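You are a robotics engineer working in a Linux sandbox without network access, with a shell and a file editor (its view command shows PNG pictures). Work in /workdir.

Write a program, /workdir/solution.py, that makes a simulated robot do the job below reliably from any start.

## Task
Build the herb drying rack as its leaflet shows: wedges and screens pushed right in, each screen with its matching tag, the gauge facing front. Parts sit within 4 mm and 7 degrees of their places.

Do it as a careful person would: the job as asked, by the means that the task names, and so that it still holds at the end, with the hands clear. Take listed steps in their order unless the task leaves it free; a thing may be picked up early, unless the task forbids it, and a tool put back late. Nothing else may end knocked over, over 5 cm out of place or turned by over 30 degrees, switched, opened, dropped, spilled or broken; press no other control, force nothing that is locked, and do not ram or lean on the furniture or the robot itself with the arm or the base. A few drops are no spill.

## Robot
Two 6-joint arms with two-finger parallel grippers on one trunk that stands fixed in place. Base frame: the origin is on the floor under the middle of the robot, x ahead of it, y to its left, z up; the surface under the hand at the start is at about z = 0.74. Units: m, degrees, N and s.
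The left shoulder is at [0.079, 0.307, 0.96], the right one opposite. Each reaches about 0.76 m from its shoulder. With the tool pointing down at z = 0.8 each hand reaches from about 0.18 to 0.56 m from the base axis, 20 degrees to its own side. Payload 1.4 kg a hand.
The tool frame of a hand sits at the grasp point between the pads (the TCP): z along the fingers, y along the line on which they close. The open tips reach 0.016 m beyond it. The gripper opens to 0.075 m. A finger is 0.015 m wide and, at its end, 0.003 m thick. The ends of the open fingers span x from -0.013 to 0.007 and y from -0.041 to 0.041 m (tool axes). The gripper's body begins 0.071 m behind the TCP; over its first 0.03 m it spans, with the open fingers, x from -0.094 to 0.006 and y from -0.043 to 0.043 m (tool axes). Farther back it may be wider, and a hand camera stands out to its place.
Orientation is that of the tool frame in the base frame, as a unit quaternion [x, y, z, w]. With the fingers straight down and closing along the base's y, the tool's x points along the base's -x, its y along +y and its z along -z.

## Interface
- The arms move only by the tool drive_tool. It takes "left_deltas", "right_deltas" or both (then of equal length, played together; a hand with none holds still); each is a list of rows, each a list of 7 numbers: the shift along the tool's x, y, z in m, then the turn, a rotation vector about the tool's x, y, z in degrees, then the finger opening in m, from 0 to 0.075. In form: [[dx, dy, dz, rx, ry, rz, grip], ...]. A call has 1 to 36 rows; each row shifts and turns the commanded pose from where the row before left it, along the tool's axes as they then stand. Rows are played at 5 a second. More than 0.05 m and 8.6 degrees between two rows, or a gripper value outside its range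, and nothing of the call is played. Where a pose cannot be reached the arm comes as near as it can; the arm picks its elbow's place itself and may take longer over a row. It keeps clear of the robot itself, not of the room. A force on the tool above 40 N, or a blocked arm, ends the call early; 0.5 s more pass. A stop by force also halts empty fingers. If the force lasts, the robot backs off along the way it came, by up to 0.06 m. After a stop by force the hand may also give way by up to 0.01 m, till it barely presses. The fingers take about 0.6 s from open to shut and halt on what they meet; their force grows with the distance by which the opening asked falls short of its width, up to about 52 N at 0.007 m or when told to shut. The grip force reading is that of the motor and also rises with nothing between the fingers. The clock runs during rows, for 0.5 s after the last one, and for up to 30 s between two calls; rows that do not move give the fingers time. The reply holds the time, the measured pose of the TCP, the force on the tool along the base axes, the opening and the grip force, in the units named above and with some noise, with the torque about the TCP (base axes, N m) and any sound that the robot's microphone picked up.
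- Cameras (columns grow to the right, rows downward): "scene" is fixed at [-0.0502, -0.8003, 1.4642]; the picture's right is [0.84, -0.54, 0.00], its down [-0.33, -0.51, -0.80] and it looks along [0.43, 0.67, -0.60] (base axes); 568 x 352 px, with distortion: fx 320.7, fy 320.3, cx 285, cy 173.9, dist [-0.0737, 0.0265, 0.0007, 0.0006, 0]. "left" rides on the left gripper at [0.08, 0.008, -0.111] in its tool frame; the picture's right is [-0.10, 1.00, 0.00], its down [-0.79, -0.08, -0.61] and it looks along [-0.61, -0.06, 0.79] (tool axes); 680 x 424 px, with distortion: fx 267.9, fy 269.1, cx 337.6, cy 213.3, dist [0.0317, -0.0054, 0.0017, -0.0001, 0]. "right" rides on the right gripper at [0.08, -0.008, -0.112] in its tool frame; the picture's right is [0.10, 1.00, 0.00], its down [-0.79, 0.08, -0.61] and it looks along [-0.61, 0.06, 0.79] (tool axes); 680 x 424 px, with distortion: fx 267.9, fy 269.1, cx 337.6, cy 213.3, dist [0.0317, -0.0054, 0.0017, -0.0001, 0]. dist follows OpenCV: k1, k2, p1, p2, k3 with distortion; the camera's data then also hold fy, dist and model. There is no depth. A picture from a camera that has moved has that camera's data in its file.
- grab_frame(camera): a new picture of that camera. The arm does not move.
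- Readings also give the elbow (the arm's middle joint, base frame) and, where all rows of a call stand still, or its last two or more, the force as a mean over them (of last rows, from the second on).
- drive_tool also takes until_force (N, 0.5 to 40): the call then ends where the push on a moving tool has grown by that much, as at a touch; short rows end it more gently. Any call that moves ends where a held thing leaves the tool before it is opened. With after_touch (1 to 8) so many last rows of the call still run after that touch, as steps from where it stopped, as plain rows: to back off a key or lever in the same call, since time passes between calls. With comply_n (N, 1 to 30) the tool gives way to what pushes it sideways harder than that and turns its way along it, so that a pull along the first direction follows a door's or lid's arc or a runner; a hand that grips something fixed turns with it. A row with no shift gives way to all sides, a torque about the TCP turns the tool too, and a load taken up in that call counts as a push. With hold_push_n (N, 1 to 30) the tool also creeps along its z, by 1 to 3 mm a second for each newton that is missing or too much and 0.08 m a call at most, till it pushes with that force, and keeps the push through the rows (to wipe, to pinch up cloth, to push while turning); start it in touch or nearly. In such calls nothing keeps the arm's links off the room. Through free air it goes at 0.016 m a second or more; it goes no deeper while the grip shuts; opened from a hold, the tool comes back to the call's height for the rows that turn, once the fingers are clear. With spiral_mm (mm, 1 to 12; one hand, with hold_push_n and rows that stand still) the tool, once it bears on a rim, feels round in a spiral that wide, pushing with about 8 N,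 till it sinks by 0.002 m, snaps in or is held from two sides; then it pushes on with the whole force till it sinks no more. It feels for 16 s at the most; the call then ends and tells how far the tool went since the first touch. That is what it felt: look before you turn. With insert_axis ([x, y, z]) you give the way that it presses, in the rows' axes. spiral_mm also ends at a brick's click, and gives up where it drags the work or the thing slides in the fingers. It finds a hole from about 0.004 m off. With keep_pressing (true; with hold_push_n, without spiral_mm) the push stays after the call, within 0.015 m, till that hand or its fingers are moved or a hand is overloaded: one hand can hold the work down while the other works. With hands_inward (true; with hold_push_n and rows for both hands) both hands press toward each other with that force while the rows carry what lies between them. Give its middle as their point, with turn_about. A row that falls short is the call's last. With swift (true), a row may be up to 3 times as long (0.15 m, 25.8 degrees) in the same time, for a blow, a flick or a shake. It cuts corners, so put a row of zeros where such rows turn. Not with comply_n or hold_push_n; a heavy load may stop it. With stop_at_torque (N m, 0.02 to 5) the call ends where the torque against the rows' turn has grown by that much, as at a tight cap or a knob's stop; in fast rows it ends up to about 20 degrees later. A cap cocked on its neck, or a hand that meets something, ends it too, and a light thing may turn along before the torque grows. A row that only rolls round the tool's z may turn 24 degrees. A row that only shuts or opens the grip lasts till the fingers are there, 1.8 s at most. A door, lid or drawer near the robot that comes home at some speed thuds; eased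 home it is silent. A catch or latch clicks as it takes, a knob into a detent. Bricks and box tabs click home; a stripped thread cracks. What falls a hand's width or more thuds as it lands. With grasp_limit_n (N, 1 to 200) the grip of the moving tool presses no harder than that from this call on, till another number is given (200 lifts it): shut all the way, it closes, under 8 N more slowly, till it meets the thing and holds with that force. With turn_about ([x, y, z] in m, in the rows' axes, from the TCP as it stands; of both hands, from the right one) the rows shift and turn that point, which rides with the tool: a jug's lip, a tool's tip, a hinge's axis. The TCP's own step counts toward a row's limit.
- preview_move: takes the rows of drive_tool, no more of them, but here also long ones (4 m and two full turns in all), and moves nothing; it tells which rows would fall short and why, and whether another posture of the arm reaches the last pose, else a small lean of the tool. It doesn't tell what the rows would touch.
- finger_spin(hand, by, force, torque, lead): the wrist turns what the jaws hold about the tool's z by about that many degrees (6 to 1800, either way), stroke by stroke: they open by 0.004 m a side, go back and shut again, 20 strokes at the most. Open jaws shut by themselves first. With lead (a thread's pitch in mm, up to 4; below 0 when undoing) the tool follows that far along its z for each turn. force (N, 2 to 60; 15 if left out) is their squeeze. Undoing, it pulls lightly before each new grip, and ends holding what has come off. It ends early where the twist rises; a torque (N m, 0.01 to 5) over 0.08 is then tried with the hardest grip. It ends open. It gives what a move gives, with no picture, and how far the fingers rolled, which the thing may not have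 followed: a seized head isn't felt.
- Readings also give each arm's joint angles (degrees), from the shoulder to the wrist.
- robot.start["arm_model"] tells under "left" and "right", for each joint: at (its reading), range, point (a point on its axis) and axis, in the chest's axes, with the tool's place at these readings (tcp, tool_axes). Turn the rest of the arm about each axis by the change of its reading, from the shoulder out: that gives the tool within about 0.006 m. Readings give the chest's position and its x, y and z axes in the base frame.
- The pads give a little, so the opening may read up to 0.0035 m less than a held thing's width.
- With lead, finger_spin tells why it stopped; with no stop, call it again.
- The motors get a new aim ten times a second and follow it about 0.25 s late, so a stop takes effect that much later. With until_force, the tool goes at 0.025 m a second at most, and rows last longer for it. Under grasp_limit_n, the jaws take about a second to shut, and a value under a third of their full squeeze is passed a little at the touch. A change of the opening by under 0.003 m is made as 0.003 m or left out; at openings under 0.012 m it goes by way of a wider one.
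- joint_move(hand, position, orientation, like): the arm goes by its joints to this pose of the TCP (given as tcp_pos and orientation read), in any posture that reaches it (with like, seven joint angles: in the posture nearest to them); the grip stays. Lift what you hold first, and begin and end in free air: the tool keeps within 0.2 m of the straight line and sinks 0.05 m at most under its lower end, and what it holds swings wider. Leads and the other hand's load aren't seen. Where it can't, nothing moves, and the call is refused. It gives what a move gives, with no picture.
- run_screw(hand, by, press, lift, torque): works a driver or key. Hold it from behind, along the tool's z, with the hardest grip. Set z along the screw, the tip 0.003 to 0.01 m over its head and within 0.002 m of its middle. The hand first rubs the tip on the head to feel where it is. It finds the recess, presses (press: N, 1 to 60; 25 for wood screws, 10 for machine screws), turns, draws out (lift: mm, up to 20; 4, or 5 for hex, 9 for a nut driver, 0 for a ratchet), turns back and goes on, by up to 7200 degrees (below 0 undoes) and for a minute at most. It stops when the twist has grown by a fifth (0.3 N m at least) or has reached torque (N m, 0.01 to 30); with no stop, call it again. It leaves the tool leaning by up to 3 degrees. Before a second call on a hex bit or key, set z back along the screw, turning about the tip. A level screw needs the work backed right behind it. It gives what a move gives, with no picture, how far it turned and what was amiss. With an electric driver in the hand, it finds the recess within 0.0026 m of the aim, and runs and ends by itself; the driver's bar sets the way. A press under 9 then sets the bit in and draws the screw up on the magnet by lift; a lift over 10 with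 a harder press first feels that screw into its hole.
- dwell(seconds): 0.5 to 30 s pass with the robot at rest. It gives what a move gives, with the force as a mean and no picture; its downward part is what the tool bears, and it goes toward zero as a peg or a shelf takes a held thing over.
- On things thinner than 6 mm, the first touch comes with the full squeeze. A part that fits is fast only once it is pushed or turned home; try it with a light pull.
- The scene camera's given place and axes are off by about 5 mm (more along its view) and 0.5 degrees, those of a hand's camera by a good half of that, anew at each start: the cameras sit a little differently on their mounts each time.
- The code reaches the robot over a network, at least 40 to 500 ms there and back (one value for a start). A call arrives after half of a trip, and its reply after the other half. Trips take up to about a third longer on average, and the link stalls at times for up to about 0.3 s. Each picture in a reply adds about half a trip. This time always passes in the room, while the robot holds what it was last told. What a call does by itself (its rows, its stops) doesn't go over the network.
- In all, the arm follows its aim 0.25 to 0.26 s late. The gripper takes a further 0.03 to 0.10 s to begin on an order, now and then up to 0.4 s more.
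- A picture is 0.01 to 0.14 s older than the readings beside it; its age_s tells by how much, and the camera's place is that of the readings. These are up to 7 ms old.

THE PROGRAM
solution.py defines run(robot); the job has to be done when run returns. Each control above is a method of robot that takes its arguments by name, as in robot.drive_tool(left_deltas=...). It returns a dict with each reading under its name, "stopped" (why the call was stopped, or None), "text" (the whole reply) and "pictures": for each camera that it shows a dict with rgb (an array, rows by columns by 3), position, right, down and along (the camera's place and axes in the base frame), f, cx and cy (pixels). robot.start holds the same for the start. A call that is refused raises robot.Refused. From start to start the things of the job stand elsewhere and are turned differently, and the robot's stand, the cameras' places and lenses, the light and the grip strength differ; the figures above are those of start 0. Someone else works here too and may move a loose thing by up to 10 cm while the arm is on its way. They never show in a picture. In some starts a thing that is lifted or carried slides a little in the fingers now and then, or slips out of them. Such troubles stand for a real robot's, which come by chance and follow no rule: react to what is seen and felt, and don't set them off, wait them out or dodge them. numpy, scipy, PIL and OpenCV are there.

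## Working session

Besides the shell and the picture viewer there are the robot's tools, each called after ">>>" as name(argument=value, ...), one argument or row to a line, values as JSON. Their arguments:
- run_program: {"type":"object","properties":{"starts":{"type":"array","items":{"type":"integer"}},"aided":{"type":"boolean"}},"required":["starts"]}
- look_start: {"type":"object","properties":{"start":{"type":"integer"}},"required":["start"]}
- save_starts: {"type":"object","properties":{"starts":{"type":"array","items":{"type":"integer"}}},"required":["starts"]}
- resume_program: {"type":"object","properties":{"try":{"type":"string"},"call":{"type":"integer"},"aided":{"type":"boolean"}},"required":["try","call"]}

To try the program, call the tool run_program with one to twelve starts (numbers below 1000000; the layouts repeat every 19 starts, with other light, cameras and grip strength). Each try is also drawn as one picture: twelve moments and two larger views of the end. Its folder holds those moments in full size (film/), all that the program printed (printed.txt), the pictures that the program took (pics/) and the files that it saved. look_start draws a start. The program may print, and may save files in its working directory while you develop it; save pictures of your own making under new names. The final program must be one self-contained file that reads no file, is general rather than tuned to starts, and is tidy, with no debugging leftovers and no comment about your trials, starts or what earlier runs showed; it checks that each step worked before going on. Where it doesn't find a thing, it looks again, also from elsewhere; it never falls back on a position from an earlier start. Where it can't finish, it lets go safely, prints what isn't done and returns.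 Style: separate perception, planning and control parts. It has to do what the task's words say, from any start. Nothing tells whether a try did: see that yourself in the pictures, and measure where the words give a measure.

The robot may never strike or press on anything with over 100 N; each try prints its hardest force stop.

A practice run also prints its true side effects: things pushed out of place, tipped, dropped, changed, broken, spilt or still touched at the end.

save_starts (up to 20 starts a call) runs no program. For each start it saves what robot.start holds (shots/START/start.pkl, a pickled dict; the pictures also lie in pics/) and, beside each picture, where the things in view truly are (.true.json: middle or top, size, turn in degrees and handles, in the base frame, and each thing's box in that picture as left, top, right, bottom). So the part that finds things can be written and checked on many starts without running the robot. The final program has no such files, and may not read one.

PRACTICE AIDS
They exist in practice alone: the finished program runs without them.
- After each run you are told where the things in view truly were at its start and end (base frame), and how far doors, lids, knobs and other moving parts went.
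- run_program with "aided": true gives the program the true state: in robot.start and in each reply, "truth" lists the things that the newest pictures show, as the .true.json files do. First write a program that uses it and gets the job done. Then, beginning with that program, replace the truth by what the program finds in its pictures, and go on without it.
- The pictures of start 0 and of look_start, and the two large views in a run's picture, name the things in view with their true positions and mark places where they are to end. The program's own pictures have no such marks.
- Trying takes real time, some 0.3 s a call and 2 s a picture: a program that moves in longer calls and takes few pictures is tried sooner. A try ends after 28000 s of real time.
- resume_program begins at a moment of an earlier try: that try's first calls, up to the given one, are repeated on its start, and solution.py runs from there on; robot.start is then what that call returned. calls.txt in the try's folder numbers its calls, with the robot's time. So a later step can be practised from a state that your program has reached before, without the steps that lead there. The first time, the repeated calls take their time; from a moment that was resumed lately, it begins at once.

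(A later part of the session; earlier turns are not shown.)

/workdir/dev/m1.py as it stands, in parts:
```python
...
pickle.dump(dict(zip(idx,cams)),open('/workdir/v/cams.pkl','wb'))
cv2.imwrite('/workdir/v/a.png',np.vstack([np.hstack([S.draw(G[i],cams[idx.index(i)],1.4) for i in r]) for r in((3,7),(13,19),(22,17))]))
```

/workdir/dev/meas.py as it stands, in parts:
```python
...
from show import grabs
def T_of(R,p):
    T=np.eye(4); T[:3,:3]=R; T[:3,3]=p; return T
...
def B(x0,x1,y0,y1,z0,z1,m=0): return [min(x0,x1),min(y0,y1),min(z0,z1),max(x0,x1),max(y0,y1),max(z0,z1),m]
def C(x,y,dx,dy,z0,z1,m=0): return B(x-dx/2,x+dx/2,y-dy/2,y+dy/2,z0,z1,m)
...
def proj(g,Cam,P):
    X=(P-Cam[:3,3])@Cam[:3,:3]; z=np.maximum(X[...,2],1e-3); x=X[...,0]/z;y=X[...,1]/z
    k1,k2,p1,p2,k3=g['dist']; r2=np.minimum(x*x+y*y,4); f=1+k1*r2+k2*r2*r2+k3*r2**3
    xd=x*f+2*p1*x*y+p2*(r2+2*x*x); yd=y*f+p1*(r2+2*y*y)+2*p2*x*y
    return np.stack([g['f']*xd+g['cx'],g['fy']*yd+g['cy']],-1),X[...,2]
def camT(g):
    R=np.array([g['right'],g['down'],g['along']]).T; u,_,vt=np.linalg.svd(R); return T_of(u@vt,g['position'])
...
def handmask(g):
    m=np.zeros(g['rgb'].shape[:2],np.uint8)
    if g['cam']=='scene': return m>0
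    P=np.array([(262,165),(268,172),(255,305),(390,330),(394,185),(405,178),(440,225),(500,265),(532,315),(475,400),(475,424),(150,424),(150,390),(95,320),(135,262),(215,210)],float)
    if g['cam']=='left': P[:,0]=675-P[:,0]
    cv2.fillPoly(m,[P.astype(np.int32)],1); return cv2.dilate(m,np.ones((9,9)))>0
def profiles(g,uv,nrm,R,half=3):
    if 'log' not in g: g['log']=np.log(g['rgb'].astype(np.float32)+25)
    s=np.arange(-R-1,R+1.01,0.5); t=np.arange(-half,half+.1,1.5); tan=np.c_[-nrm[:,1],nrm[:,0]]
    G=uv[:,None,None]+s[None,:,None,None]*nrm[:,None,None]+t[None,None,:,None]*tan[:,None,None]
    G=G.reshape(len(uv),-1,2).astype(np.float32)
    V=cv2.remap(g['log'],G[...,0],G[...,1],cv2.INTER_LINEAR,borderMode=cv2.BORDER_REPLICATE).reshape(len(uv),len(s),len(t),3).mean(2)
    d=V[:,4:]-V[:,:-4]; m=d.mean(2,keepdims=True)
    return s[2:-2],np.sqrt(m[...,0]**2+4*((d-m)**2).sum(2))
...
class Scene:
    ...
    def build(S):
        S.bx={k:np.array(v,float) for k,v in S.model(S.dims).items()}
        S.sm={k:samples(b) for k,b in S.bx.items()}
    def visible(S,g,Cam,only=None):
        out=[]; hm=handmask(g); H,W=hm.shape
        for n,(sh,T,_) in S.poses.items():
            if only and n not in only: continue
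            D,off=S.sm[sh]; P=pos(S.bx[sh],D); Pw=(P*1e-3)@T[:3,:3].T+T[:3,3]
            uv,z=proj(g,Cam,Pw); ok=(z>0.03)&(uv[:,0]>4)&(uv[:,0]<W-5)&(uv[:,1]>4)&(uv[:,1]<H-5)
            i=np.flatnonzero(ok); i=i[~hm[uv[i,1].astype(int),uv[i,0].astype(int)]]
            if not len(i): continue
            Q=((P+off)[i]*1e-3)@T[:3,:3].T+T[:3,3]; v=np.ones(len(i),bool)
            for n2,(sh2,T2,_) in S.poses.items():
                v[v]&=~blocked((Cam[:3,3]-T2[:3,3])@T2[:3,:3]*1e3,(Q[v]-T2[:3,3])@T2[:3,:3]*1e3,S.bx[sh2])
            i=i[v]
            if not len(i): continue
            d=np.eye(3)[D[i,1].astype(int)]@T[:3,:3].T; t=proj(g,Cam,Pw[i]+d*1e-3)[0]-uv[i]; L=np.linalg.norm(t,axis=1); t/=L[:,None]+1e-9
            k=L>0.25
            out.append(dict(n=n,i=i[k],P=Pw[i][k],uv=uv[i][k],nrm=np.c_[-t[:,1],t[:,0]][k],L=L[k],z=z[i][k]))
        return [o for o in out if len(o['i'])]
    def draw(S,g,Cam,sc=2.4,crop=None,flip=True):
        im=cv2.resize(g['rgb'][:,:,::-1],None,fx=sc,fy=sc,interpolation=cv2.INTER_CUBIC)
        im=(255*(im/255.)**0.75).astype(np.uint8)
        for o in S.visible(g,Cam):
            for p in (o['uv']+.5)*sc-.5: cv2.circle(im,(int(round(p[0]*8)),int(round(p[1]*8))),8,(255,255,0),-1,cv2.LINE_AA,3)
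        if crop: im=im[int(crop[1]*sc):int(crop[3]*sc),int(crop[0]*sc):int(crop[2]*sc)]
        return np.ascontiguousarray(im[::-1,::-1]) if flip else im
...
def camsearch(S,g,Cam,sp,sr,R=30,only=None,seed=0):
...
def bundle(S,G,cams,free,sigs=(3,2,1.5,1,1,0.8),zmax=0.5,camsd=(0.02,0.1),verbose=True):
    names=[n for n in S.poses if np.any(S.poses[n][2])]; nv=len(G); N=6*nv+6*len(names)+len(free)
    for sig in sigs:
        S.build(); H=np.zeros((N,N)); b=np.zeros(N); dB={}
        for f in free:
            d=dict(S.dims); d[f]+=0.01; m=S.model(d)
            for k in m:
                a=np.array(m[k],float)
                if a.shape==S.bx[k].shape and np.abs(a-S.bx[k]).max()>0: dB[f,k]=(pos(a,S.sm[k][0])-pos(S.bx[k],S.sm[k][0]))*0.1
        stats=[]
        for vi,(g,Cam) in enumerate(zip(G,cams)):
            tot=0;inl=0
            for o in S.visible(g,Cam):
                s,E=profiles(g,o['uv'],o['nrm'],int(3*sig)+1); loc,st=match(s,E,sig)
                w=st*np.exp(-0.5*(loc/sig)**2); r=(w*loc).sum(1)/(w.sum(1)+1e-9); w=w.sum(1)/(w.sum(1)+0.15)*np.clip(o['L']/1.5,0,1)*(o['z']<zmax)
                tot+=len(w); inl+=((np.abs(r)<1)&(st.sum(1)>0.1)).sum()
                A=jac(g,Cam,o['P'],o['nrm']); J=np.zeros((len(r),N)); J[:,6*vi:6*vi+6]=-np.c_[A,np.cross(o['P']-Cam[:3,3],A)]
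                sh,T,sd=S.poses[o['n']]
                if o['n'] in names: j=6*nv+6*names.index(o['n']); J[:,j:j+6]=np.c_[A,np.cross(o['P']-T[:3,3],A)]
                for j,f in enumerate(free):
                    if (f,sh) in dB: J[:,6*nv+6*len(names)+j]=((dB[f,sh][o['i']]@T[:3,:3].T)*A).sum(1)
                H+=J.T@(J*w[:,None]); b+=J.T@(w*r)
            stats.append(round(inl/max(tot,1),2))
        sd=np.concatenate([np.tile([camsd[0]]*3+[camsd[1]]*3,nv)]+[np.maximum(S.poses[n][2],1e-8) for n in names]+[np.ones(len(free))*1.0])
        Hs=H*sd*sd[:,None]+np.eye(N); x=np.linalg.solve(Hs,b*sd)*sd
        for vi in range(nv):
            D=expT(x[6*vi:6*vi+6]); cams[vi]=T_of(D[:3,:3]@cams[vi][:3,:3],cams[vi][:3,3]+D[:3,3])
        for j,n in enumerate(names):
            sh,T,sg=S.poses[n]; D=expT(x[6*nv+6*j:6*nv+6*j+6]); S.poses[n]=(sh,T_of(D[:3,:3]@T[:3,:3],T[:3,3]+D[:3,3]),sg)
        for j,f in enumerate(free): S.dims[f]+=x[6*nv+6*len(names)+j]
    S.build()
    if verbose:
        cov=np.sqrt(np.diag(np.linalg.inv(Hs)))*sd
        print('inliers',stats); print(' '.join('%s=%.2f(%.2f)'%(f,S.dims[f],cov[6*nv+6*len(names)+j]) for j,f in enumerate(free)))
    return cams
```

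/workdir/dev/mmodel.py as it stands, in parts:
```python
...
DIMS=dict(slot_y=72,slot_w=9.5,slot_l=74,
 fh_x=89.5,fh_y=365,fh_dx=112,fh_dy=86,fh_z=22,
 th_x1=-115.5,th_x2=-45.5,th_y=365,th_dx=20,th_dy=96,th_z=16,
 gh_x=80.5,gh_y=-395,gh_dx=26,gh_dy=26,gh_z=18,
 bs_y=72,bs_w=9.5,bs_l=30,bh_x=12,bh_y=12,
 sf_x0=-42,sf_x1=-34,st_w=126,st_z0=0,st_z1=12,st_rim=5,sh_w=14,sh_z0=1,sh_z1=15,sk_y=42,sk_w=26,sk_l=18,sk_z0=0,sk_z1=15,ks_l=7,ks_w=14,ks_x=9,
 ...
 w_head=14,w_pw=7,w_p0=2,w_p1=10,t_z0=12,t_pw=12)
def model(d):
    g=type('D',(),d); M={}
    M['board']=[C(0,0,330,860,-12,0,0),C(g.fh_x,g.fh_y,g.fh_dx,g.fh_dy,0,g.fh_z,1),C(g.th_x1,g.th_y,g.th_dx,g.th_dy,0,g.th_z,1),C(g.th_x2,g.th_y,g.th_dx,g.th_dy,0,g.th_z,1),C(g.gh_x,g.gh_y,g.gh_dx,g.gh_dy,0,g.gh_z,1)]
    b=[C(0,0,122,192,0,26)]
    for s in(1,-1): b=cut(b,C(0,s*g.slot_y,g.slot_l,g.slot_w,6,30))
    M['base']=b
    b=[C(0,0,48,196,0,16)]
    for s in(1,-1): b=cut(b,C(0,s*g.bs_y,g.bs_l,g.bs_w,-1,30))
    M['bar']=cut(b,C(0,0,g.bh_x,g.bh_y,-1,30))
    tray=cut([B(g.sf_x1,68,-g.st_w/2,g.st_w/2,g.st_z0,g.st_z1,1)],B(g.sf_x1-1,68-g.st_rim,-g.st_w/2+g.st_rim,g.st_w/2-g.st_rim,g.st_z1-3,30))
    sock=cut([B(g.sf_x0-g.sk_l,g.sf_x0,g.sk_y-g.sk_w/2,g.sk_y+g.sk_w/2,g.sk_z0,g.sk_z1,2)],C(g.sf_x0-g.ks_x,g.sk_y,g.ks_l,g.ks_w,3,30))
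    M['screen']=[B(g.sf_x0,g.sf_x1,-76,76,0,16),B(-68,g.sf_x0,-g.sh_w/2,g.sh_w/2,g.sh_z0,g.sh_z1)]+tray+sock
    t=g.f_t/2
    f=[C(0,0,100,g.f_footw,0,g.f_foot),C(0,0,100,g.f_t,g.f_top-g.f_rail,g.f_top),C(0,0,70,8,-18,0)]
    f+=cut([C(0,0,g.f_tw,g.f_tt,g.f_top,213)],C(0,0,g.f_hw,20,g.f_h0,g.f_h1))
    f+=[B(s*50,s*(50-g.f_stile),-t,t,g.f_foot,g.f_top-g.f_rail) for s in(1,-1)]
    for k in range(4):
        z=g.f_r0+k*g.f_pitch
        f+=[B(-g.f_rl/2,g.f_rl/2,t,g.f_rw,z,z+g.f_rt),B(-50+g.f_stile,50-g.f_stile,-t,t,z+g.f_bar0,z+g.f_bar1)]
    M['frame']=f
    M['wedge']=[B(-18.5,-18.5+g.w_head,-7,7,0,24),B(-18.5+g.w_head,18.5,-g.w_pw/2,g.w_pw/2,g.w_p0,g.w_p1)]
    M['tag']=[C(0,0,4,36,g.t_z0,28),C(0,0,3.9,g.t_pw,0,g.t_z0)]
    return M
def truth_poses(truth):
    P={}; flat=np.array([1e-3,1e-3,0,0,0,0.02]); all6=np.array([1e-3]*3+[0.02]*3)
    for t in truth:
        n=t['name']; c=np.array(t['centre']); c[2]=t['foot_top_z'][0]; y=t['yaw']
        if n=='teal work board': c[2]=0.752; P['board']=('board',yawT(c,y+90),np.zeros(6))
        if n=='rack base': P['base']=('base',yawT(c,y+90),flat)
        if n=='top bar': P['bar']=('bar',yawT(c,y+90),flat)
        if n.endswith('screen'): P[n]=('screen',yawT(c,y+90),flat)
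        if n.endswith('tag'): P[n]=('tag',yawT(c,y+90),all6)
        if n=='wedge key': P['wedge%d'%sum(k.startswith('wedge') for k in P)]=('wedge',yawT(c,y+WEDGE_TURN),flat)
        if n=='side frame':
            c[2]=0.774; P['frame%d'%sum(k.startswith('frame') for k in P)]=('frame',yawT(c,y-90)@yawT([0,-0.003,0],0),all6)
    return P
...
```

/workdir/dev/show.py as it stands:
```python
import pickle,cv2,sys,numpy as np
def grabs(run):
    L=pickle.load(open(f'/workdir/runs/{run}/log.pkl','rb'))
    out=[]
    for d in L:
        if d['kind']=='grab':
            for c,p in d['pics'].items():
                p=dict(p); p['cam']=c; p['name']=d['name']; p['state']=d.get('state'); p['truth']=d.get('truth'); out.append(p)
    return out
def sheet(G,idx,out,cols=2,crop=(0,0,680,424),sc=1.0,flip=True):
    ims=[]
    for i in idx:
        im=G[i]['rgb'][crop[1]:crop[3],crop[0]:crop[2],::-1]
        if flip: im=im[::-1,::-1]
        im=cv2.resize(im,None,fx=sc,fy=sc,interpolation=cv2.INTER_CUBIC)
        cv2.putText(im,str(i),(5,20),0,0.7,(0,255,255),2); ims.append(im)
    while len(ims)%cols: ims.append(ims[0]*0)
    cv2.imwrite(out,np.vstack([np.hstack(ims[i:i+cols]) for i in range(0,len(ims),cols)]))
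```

```bash
cd /workdir/dev; python3 - <<'E'
s=open('meas.py').read()
s=s.replace("(Q[v]-T2[:3,3])@T2[:3,:3]*1e3,S.bx[sh2])","(Q[v]-T2[:3,3])@T2[:3,:3]*1e3,S.bx[sh2]+(0 if n2==n else np.array([.1,.1,0,-.1,-.1,-.5,0])))")
open('meas.py','w').write(s)
E
cat > m2.py <<'E'
from mmodel import *
import json,sys
G=[g for g in grabs('003_start0')[2:]+grabs('004_start0')[:46] if g['cam']!='scene']
truth=json.load(open('/workdir/shots/0/pics/000_scene.true.json'))['things']
S=Scene(model,DIMS,truth_poses(truth)); S.build()
cams=[];keep=[]
for i,g in enumerate(G):
    c=camT(g)
    try:
        c1,sc=camsearch(S,g,c,0.006,2.5); c1,sc=camsearch(S,g,c1,0.003,1,12)
    except Exception as ex: print(i,ex); continue
    cams.append(c1); keep.append(g)
G=keep
free=list(DIMS)
cams=bundle(S,G,cams,[],(3,2))
cams=bundle(S,G,cams,free,(4,4,3,3,2,2,1.5,1,1))
pickle.dump((S.dims,S.poses,cams,[{k:v for k,v in g.items() if k!='log'} for g in G]),open('/workdir/v/b0.pkl','wb'))
print([(i,g['name']) for i,g in enumerate(G)])
E
time python3 m2.py
```

```text
inliers [np.float64(0.72), np.float64(0.79), np.float64(0.76), np.float64(0.8), np.float64(0.65), np.float64(0.77), np.float64(0.72), np.float64(0.67), np.float64(0.74), np.float64(0.78), np.float64(0.73), np.float64(0.88), np.float64(0.79), np.float64(0.87), np.float64(0.71), np.float64(0.72), np.float64(0.6), np.float64(0.72), np.float64(0.69), np.float64(0.79), np.float64(0.74), np.float64(0.84), np.float64(0.86), np.float64(0.71), np.float64(0.53), np.float64(0.82), np.float64(0.79), np.float64(0.74), np.float64(0.68), np.float64(0.77), np.float64(0.64), np.float64(0.75), np.float64(0.72), np.float64(0.7), np.float64(0.71), np.float64(0.76), np.float64(0.88), np.float64(0.84), np.float64(0.75), np.float64(0.72), np.float64(0.77), np.float64(0.84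), np.float64(0.78), np.float64(0.81), np.float64(0.75), np.float64(0.87), np.float64(0.83), np.float64(0.78), np.float64(0.77), np.float64(0.74), np.float64(0.75), np.float64(0.78), np.float64(0.62), np.float64(0.69), np.float64(0.71), np.float64(0.63), np.float64(0.8), np.float64(0.81), np.float64(0.72), np.float64(0.76), np.float64(0.74), np.float64(0.74), np.float64(0.71), np.float64(0.77), np.float64(0.72), np.float64(0.53), np.float64(0.54), np.float64(0.74), np.float64(0.86), np.float64(0.84), np.float64(0.79)]

inliers [np.float64(0.86), np.float64(0.93), np.float64(0.94), np.float64(0.91), np.float64(0.82), np.float64(0.88), np.float64(0.89), np.float64(0.77), np.float64(0.86), np.float64(0.85), np.float64(0.9), np.float64(0.89), np.float64(0.83), np.float64(0.89), np.float64(0.92), np.float64(0.81), np.float64(0.84), np.float64(0.94), np.float64(0.89), np.float64(0.93), np.float64(0.91), np.float64(0.92), np.float64(0.91), np.float64(0.86), np.float64(0.9), np.float64(0.93), np.float64(0.91), np.float64(0.95), np.float64(0.95), np.float64(0.93), np.float64(0.9), np.float64(0.89), np.float64(0.92), np.float64(0.87), np.float64(0.83), np.float64(0.85), np.float64(0.89), np.float64(0.93), np.float64(0.91), np.float64(0.89), np.float64(0.88), np.float64(0.89), np.float64(0.91), np.float64(0.86), np.float64(0.89), np.float64(0.89), np.float64(0.86), np.float64(0.91), np.float64(0.93), np.float64(0.85), np.float64(0.85), np.float64(0.88), np.float64(0.85), np.float64(0.83), np.float64(0.8), np.float64(0.83), np.float64(0.88), np.float64(0.91), np.float64(0.87), np.float64(0.92), np.float64(0.85), np.float64(0.85), np.float64(0.92), np.float64(0.89), np.float64(0.85), np.float64(0.94), np.float64(0.82), np.float64(0.83), np.float64(0.91), np.float64(0.9), np.float64(0.87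)]
slot_y=72.56(0.03) slot_w=9.67(0.05) slot_l=73.24(0.15) fh_x=90.32(0.12) fh_y=365.96(0.07) fh_dx=90.64(0.20) fh_dy=90.52(0.10) fh_z=22.13(0.06) th_x1=-115.46(0.05) th_x2=-45.14(0.07) th_y=365.67(0.06) th_dx=20.29(0.05) th_dy=104.39(0.08) th_z=15.72(0.05) gh_x=79.70(0.10) gh_y=-396.04(0.07) gh_dx=28.34(0.12) gh_dy=27.99(0.10) gh_z=18.46(0.08) bs_y=72.25(0.04) bs_w=9.39(0.08) bs_l=31.09(0.12) bh_x=11.00(0.13) bh_y=11.57(0.15) sf_x0=-40.26(0.03) sf_x1=-33.67(0.03) st_w=130.32(0.04) st_z0=-0.86(1.00) st_z1=10.85(0.02) st_rim=6.52(0.02) sh_w=15.26(0.05) sh_z0=0.72(0.06) sh_z1=15.40(0.04) sk_y=43.83(0.03) sk_w=26.01(0.06) sk_l=17.19(0.03) sk_z0=-0.34(1.00) sk_z1=15.91(0.03) ks_l=6.44(0.06) ks_w=13.81(0.11) ks_x=8.78(0.04) f_t=7.73(0.02) f_foot=12.01(0.07) f_footw=17.30(0.08) f_stile=15.58(0.05) f_top=178.60(0.07) f_rail=13.93(0.07) f_tw=30.25(0.16) f_tt=8.34(0.07) f_r0=15.93(0.07) f_pitch=38.12(0.02) f_rt=3.98(0.04) f_rw=13.23(0.03) f_rl=102.07(0.15) f_bar0=-0.03(0.05) f_bar1=14.93(0.04) f_hw=4.70(0.36) f_h0=193.97(0.26) f_h1=204.01(0.25) w_head=12.97(0.08) w_pw=6.29(0.12) w_p0=1.90(0.21) w_p1=5.71(0.13) t_z0=12.37(0.11) t_pw=13.67(0.48)
[(0, 'base'), (1, 'base'), (2, 'base'), (3, 'base'), (4, 'nettle'), (5, 'nettle'), (6, 'nettle'), (7, 'nettle'), (8, 'nettle'), (9, 'bar'), (10, 'bar'), (11, 'bar'), (12, 'wedge'), (13, 'wedge'), (14, 'wedge'), (15, 'wedge'), (16, 'tags'), (17, 'tags'), (18, 'tags'), (19, 'tags'), (20, 'frames'), (21, 'frames'), (22, 'frames'), (23, 'frames'), (24, 'frames'), (25, 'home'), (26, 'home'), (27, 'base'), (28, 'base'), (29, 'base'), (30, 'base'), (31, 'screen'), (32, 'screen'), (33, 'screen'), (34, 'screen'), (35, 'bar'), (36, 'bar'), (37, 'bar'), (38, 'bar'), (39, 'wedge'), (40, 'wedge'), (41, 'wedge'), (42, 'wedge'), (43, 'high'), (44, 'high'),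 (45, 'high'), (46, 'high'), (47, 'home'), (48, 'base'), (49, 'base'), (50, 'base'), (51, 'base'), (52, 'screen'), (53, 'screen'), (54, 'screen'), (55, 'screen'), (56, 'tags'), (57, 'tags'), (58, 'tags'), (59, 'tags'), (60, 'frames'), (61, 'frames'), (62, 'frames'), (63, 'frames'), (64, 'frames'), (65, 'frames'), (66, 'frames'), (67, 'frames'), (68, 'frames'), (69, 'frames'), (70, 'frames')]
real	2m8.098s
user	4m4.570s
sys	0m2.082s
```

```bash
cd /workdir/dev; sed -i "s/print('inliers',stats)/print('inliers',np.round(np.percentile(stats,[0,10,50]),2))/" meas.py; cat > m3.py <<'E'
from mmodel import *
import sys
dims,poses,cams,G=pickle.load(open('/workdir/v/b0.pkl','rb'))
S=Scene(model,{**DIMS,**dims},poses); S.build()
def zoom(i,n,p,half=60,sc=5,draw=True):
    T=S.poses[n][1]; uv,z=proj(G[i],cams[i],T[:3,:3]@np.array(p)*1e-3+T[:3,3])
    u=int(np.clip(uv[0],half,680-half));v=int(np.clip(uv[1],half,424-half))
    im=S.draw(G[i],cams[i],sc,(u-half,v-half,u+half,v+half)); cv2.putText(im,str(i),(5,20),0,0.7,(0,255,255),2); return im
def best(n,p,k=3,dirn=None):
    T=S.poses[n][1]; P=T[:3,:3]@np.array(p)*1e-3+T[:3,3]; o=[]
    for i,g in enumerate(G):
        uv,z=proj(g,cams[i],P)
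        if z>0.03 and 20<uv[0]<660 and 10<uv[1]<410 and not handmask(g)[int(uv[1]),int(uv[0])]:
            d=(cams[i][:3,3]-P)@T[:3,:3]; d/=np.linalg.norm(d)
            o.append((z/(1 if dirn is None else max(1e-3,abs(d@dirn))),i))
    return [i for _,i in sorted(o)[:k]]
if __name__=='__main__':
    for n in S.poses:
        T=np.linalg.inv(S.poses['board'][1])@S.poses[n][1]; print(n,np.round(T[:3,3]*1e3,1),np.round(Rot.from_matrix(T[:3,:3]).as_euler('zyx',degrees=True),2))
    rows=[]
    for n,p,d,hf in(('frame1',(0,0,195),(0,1,0),50),('frame1',(40,0,20),None,60),('wedge0',(0,0,10),(0,1,0),40)):
        rows.append(np.hstack([zoom(i,n,p,hf,300/hf) for i in best(n,p,3,d)]))
    cv2.imwrite('/workdir/v/a.png',np.vstack(rows))
E
python3 m3.py
```

```text
frame0 [ 90.9 394.   22.3] [-1.7977e+02 -5.3000e-01 -4.0000e-02]
frame1 [ 90.6 337.7  22.6] [ 0.07 -0.41 -0.02]
bar [  49.7 -331.1    0. ] [89.95 -0.   -0.  ]
wedge0 [ -13.9 -454.5  -12. ] [-58.46   0.     0.  ]
wedge1 [-164.4 -373.9    0. ] [-146.35   -0.      0.  ]
nettle screen [ -77.5 -207.1    0. ] [-0.04  0.    0.  ]
nettle tag [-115.7  334.8    4.4] [0.46 0.39 0.54]
calendula screen [ 83.2 205.8  -0. ] [0.23 0.   0.  ]
calendula tag [-115.6  396.9    4.2] [0.2  0.4  0.01]
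lavender screen [-77.5 205.6   0. ] [0.12 0.   0.  ]
lavender tag [-45.4 334.7   4.2] [-0.26  0.72  0.12]
chamomile screen [  83.2 -206.9   -0. ] [-0.23  0.   -0.  ]
chamomile tag [-41.7 397.3   3.3] [ -3.41 -10.91   1.  ]
board [0. 0. 0.] [ 0.  0. -0.]
base [76.4 -0.6  0. ] [ 0.07 -0.    0.  ]
```

View /workdir/v/a.png

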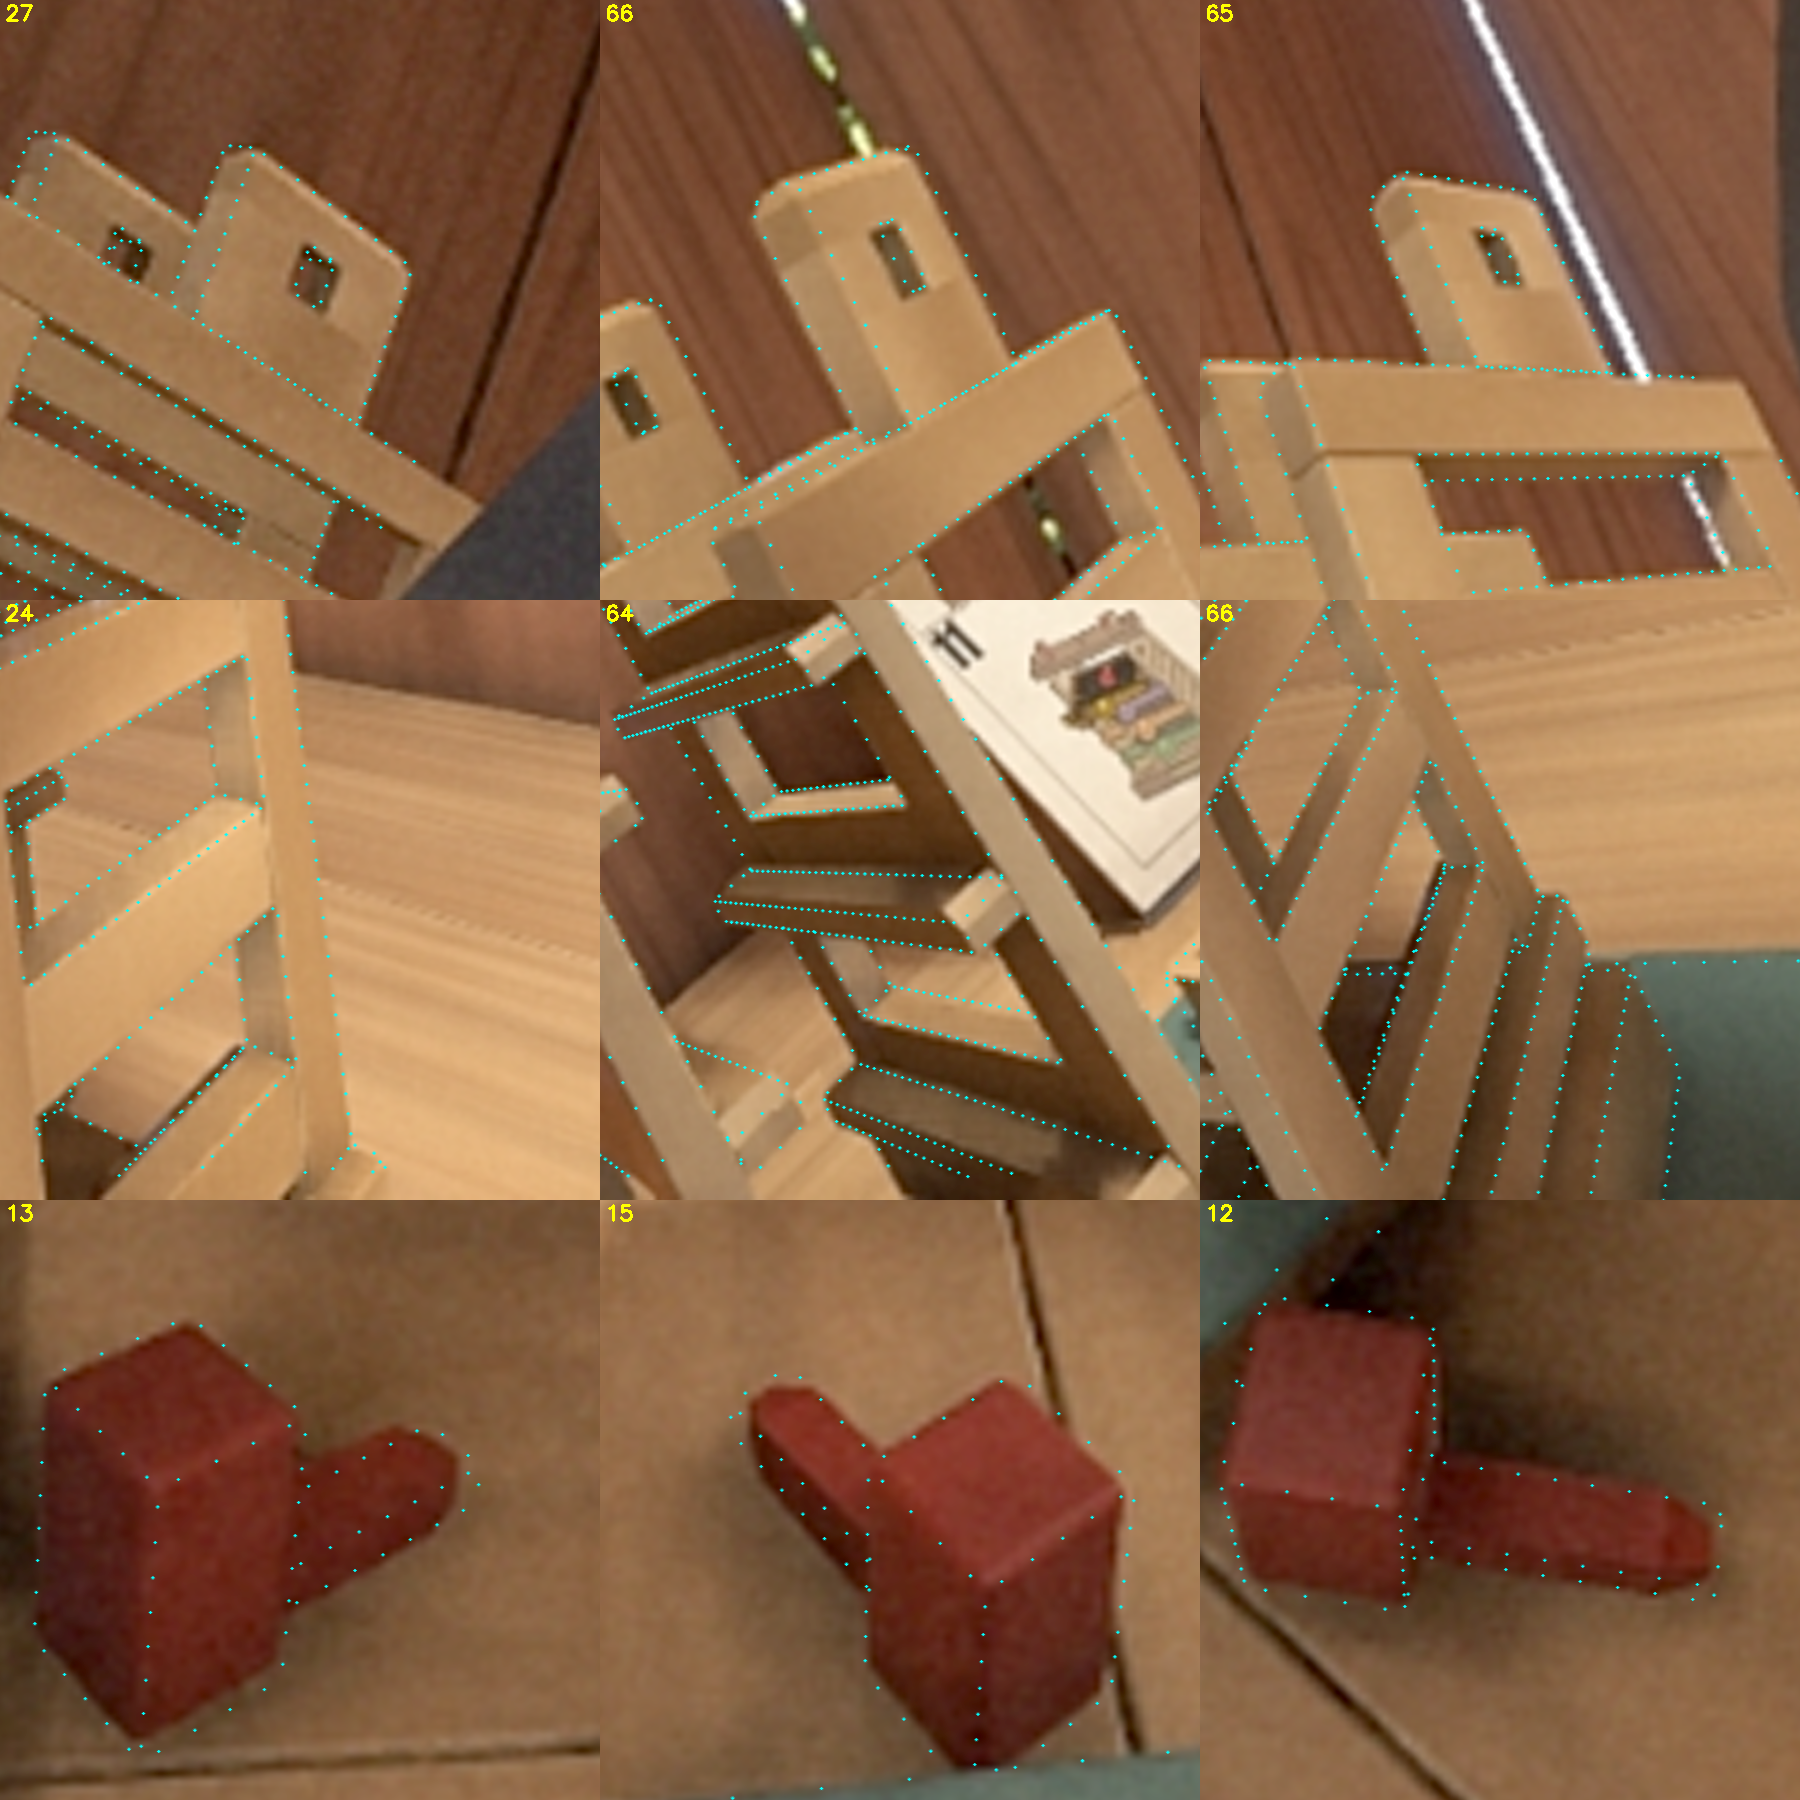

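```bash
cd /workdir/dev; export OMP_NUM_THREADS=1 OPENBLAS_NUM_THREADS=1; python3 - <<'E'
s=open('meas.py').read()
s=s.replace("g['log']=np.log(g['rgb'].astype(np.float32)+25)","g['log']=g['rgb'].astype(np.float32)**GAM")
s=s.replace("d=V[:,4:]-V[:,:-4]; m=","d=(V[:,4:]-V[:,:-4])/(V.mean(1,keepdims=True).mean(2,keepdims=True)+25**GAM)/GAM; m=")
s=s.replace("def T_of","import os; GAM=float(os.environ.get('GAM',1))\ndef T_of",1)
s=s.replace("H+=J.T@(J*w[:,None]); b+=J.T@(w*r)","nz=np.flatnonzero(np.abs(J).sum(0)); J=J[:,nz]; H[np.ix_(nz,nz)]+=J.T@(J*w[:,None]); b[nz]+=J.T@(w*r); RR.append((w*r*r).sum()); WW.append(w.sum())")
s=s.replace("        stats=[]\n","        stats=[];RR=[];WW=[]\n").replace("print('inliers',","print('rms',np.sqrt(sum(RR)/sum(WW)),sum(WW),'inliers',")
open('meas.py','w').write(s)
s=open('mmodel.py').read()
a=s.index('DIMS=');b=s.index('def model')
s=s[:a]+"""DIMS=dict(slot_y=72,slot_w=9.6,slot_l=73.2,
 fh_x=90,fh_y=365,fh_dx=90,fh_dy=90,fh_z=22,
 th_x1=-115,th_x2=-45,th_y=365,th_dx=20,th_dy=104,th_z=16,
 gh_x=80,gh_y=-395,gh_dx=28,gh_dy=28,gh_z=18,
 bs_y=72,bs_w=9.4,bs_l=31.2,bh_x=11.2,bh_y=11.6,
 sf_x0=-40,sf_x1=-34,st_w=130,st_z0=0,st_z1=11,st_rim=6,sh_w=15,sh_z0=0.5,sh_z1=15.5,sk_y=44,sk_w=26,sk_l=17,sk_z0=0,sk_z1=16,ks_l=6.4,ks_w=13.8,ks_x=8.8,
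 f_t=8,f_foot=12,f_footw=18,f_stile=16,f_top=179,f_rail=14,f_tw=30,f_tt=8,f_r0=16,f_pitch=38,f_rt=4,f_rw=13,f_rl=88,f_bar0=0,f_bar1=15,f_hw=7,f_h0=195,f_h1=205,
 w_head=13,w_pw=6,w_p0=1,w_p1=9,t_z0=12,t_pw=12,w_tip=16.5,f_l=100,base_x=122,base_y=192,base_z=26,bar_x=48,bar_y=196,bar_z=16,s_back=68,s_w=152,s_h=16,b_x=330,b_y=860)
"""+s[b:]
s=s.replace("C(0,0,330,860,","C(0,0,g.b_x,g.b_y,").replace("C(0,0,122,192,0,26)","C(0,0,g.base_x,g.base_y,0,g.base_z)").replace("C(0,0,48,196,0,16)","C(0,0,g.bar_x,g.bar_y,0,g.bar_z)").replace("B(g.sf_x1,68,","B(g.sf_x1,g.s_back,").replace("68-g.st_rim","g.s_back-g.st_rim").replace("-76,76,0,16","-g.s_w/2,g.s_w/2,0,g.s_h").replace("B(-18.5+g.w_head,18.5,","B(-18.5+g.w_head,g.w_tip,")
s=s.replace("[0,-0.003,0]","[0,-0.002,0]")
open('mmodel.py','w').write(s)
E
cat > m4.py <<'E'
from mmodel import *
dims,poses,cams,G=pickle.load(open('/workdir/v/b0.pkl','rb'))
S=Scene(model,DIMS,poses); S.build()
cams=bundle(S,G,cams,[],(2,1.5),verbose=False)
cams=bundle(S,G,cams,[d for d in DIMS if d not in('b_y','st_z0','sk_z0')],(2,1.5,1,1,0.8,0.8))
pickle.dump((S.dims,S.poses,cams,[{k:v for k,v in g.items() if k!='log'} for g in G]),open('/workdir/v/b0_%g.pkl'%GAM,'wb'))
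for n in S.poses:
    T=np.linalg.inv(S.poses['board'][1])@S.poses[n][1]; print(n,np.round(T[:3,3]*1e3,1),end='; ')
E
(GAM=1 python3 m4.py > /tmp/o1 & GAM=2.2 python3 m4.py > /tmp/o2; wait); cat /tmp/o1; echo; cat /tmp/o2
```

```text
rms 0.45042553602863866 55719.950790249975 inliers [0.8  0.84 0.89]
slot_y=72.13(0.03) slot_w=10.47(0.05) slot_l=73.48(0.15) fh_x=90.68(0.13) fh_y=365.59(0.07) fh_dx=90.43(0.20) fh_dy=90.38(0.10) fh_z=22.02(0.06) th_x1=-114.78(0.07) th_x2=-44.60(0.08) th_y=365.49(0.06) th_dx=20.16(0.05) th_dy=104.29(0.08) th_z=15.84(0.05) gh_x=80.05(0.10) gh_y=-395.84(0.07) gh_dx=28.09(0.13) gh_dy=28.11(0.10) gh_z=18.28(0.08) bs_y=72.17(0.05) bs_w=9.83(0.08) bs_l=31.76(0.12) bh_x=11.43(0.13) bh_y=11.53(0.16) sf_x0=-40.10(0.04) sf_x1=-33.50(0.04) st_w=132.33(0.04) st_z1=11.68(0.02) st_rim=6.28(0.02) sh_w=15.22(0.05) sh_z0=0.66(0.06) sh_z1=15.01(0.04) sk_y=44.03(0.03) sk_w=26.09(0.05) sk_l=17.15(0.03) sk_z1=15.75(0.03) ks_l=6.86(0.06) ks_w=14.57(0.11) ks_x=8.65(0.04) f_t=7.51(0.02) f_foot=11.95(0.08) f_footw=17.29(0.08) f_stile=15.85(0.05) f_top=178.37(0.07) f_rail=13.76(0.07) f_tw=30.11(0.16) f_tt=8.12(0.06) f_r0=15.66(0.07) f_pitch=38.15(0.02) f_rt=5.96(0.04) f_rw=13.14(0.03) f_rl=95.54(0.16) f_bar0=0.23(0.05) f_bar1=15.07(0.04) f_hw=7.31(0.30) f_h0=193.41(0.22) f_h1=203.96(0.22) w_head=12.92(0.08) w_pw=5.87(0.12) w_p0=0.43(0.22) w_p1=7.53(0.14) t_z0=12.01(0.11) t_pw=12.00(1.00) w_tip=15.95(0.17) f_l=100.00(1.00) base_x=120.25(0.07) base_y=190.48(0.07) base_z=25.82(0.03) bar_x=48.10(0.04) bar_y=196.26(0.12) bar_z=15.99(0.04) s_back=67.30(0.05) s_w=151.66(0.08) s_h=15.53(0.03) b_x=329.05(0.09)
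frame0 [ 91.  393.6  22.4]; frame1 [ 90.8 337.6  22.4]; bar [  50.1 -330.8    0. ]; wedge0 [ -13.5 -454.5  -12. ]; wedge1 [-164.3 -373.3    0. ]; nettle screen [ -77.2 -205.6    0. ]; nettle tag [-114.9  334.7    4.5]; calendula screen [ 83.4 205.2  -0. ]; calendula tag [-114.5  396.5    4.4]; lavender screen [-76.9 205.2   0. ]; lavender tag [-44.5 334.4   4.3]; chamomile screen [  83.  -205.7   -0. ]; chamomile tag [-44.1 398.6   2.9]; board [0. 0. 0.]; base [75.8 -0.2  0. ]; 
rms 0.44836380671786735 55968.39220365442 inliers [0.79 0.84 0.89]
slot_y=72.09(0.03) slot_w=10.86(0.05) slot_l=73.93(0.13) fh_x=90.63(0.13) fh_y=365.57(0.07) fh_dx=90.63(0.20) fh_dy=90.21(0.10) fh_z=22.14(0.06) th_x1=-114.99(0.07) th_x2=-44.83(0.08) th_y=365.53(0.06) th_dx=19.98(0.05) th_dy=104.17(0.08) th_z=16.07(0.05) gh_x=79.99(0.10) gh_y=-395.85(0.07) gh_dx=27.98(0.13) gh_dy=28.02(0.10) gh_z=18.22(0.08) bs_y=72.30(0.05) bs_w=9.99(0.08) bs_l=32.06(0.12) bh_x=11.60(0.13) bh_y=11.98(0.15) sf_x0=-40.01(0.04) sf_x1=-33.67(0.04) st_w=131.97(0.04) st_z1=11.97(0.02) st_rim=5.91(0.02) sh_w=14.61(0.05) sh_z0=0.74(0.06) sh_z1=15.45(0.04) sk_y=44.05(0.03) sk_w=25.99(0.06) sk_l=17.24(0.03) sk_z1=16.00(0.04) ks_l=7.15(0.06) ks_w=14.88(0.11) ks_x=8.72(0.04) f_t=7.39(0.02) f_foot=11.84(0.07) f_footw=17.23(0.08) f_stile=15.89(0.04) f_top=178.42(0.07) f_rail=13.72(0.07) f_tw=30.01(0.15) f_tt=8.13(0.06) f_r0=15.77(0.07) f_pitch=38.15(0.02) f_rt=5.71(0.04) f_rw=13.15(0.03) f_rl=93.86(0.15) f_bar0=0.24(0.06) f_bar1=14.91(0.04) f_hw=7.66(0.30) f_h0=193.42(0.22) f_h1=204.19(0.22) w_head=12.75(0.08) w_pw=5.85(0.12) w_p0=0.21(0.22) w_p1=7.57(0.14) t_z0=11.90(0.11) t_pw=11.98(1.00) w_tip=16.05(0.17) f_l=100.00(1.00) base_x=120.29(0.07) base_y=190.48(0.07) base_z=26.16(0.03) bar_x=47.93(0.04) bar_y=196.49(0.12) bar_z=16.07(0.04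) s_back=67.19(0.05) s_w=151.64(0.08) s_h=15.80(0.03) b_x=329.60(0.09)
frame0 [ 91.  393.6  22.5]; frame1 [ 90.7 337.6  22.5]; bar [  49.9 -330.7    0. ]; wedge0 [ -13.7 -454.6  -12. ]; wedge1 [-164.7 -373.3    0. ]; nettle screen [ -77.4 -205.5    0. ]; nettle tag [-115.4  334.9    4.6]; calendula screen [ 83.2 205.1  -0. ]; calendula tag [-114.8  396.6    4.6]; lavender screen [-77.1 205.3   0. ]; lavender tag [-44.9 334.4   4.5]; chamomile screen [  82.8 -205.5   -0. ]; chamomile tag [-40.5 398.2   4.5]; board [0. 0. 0.]; base [75.6 -0.1  0. ]; 
```

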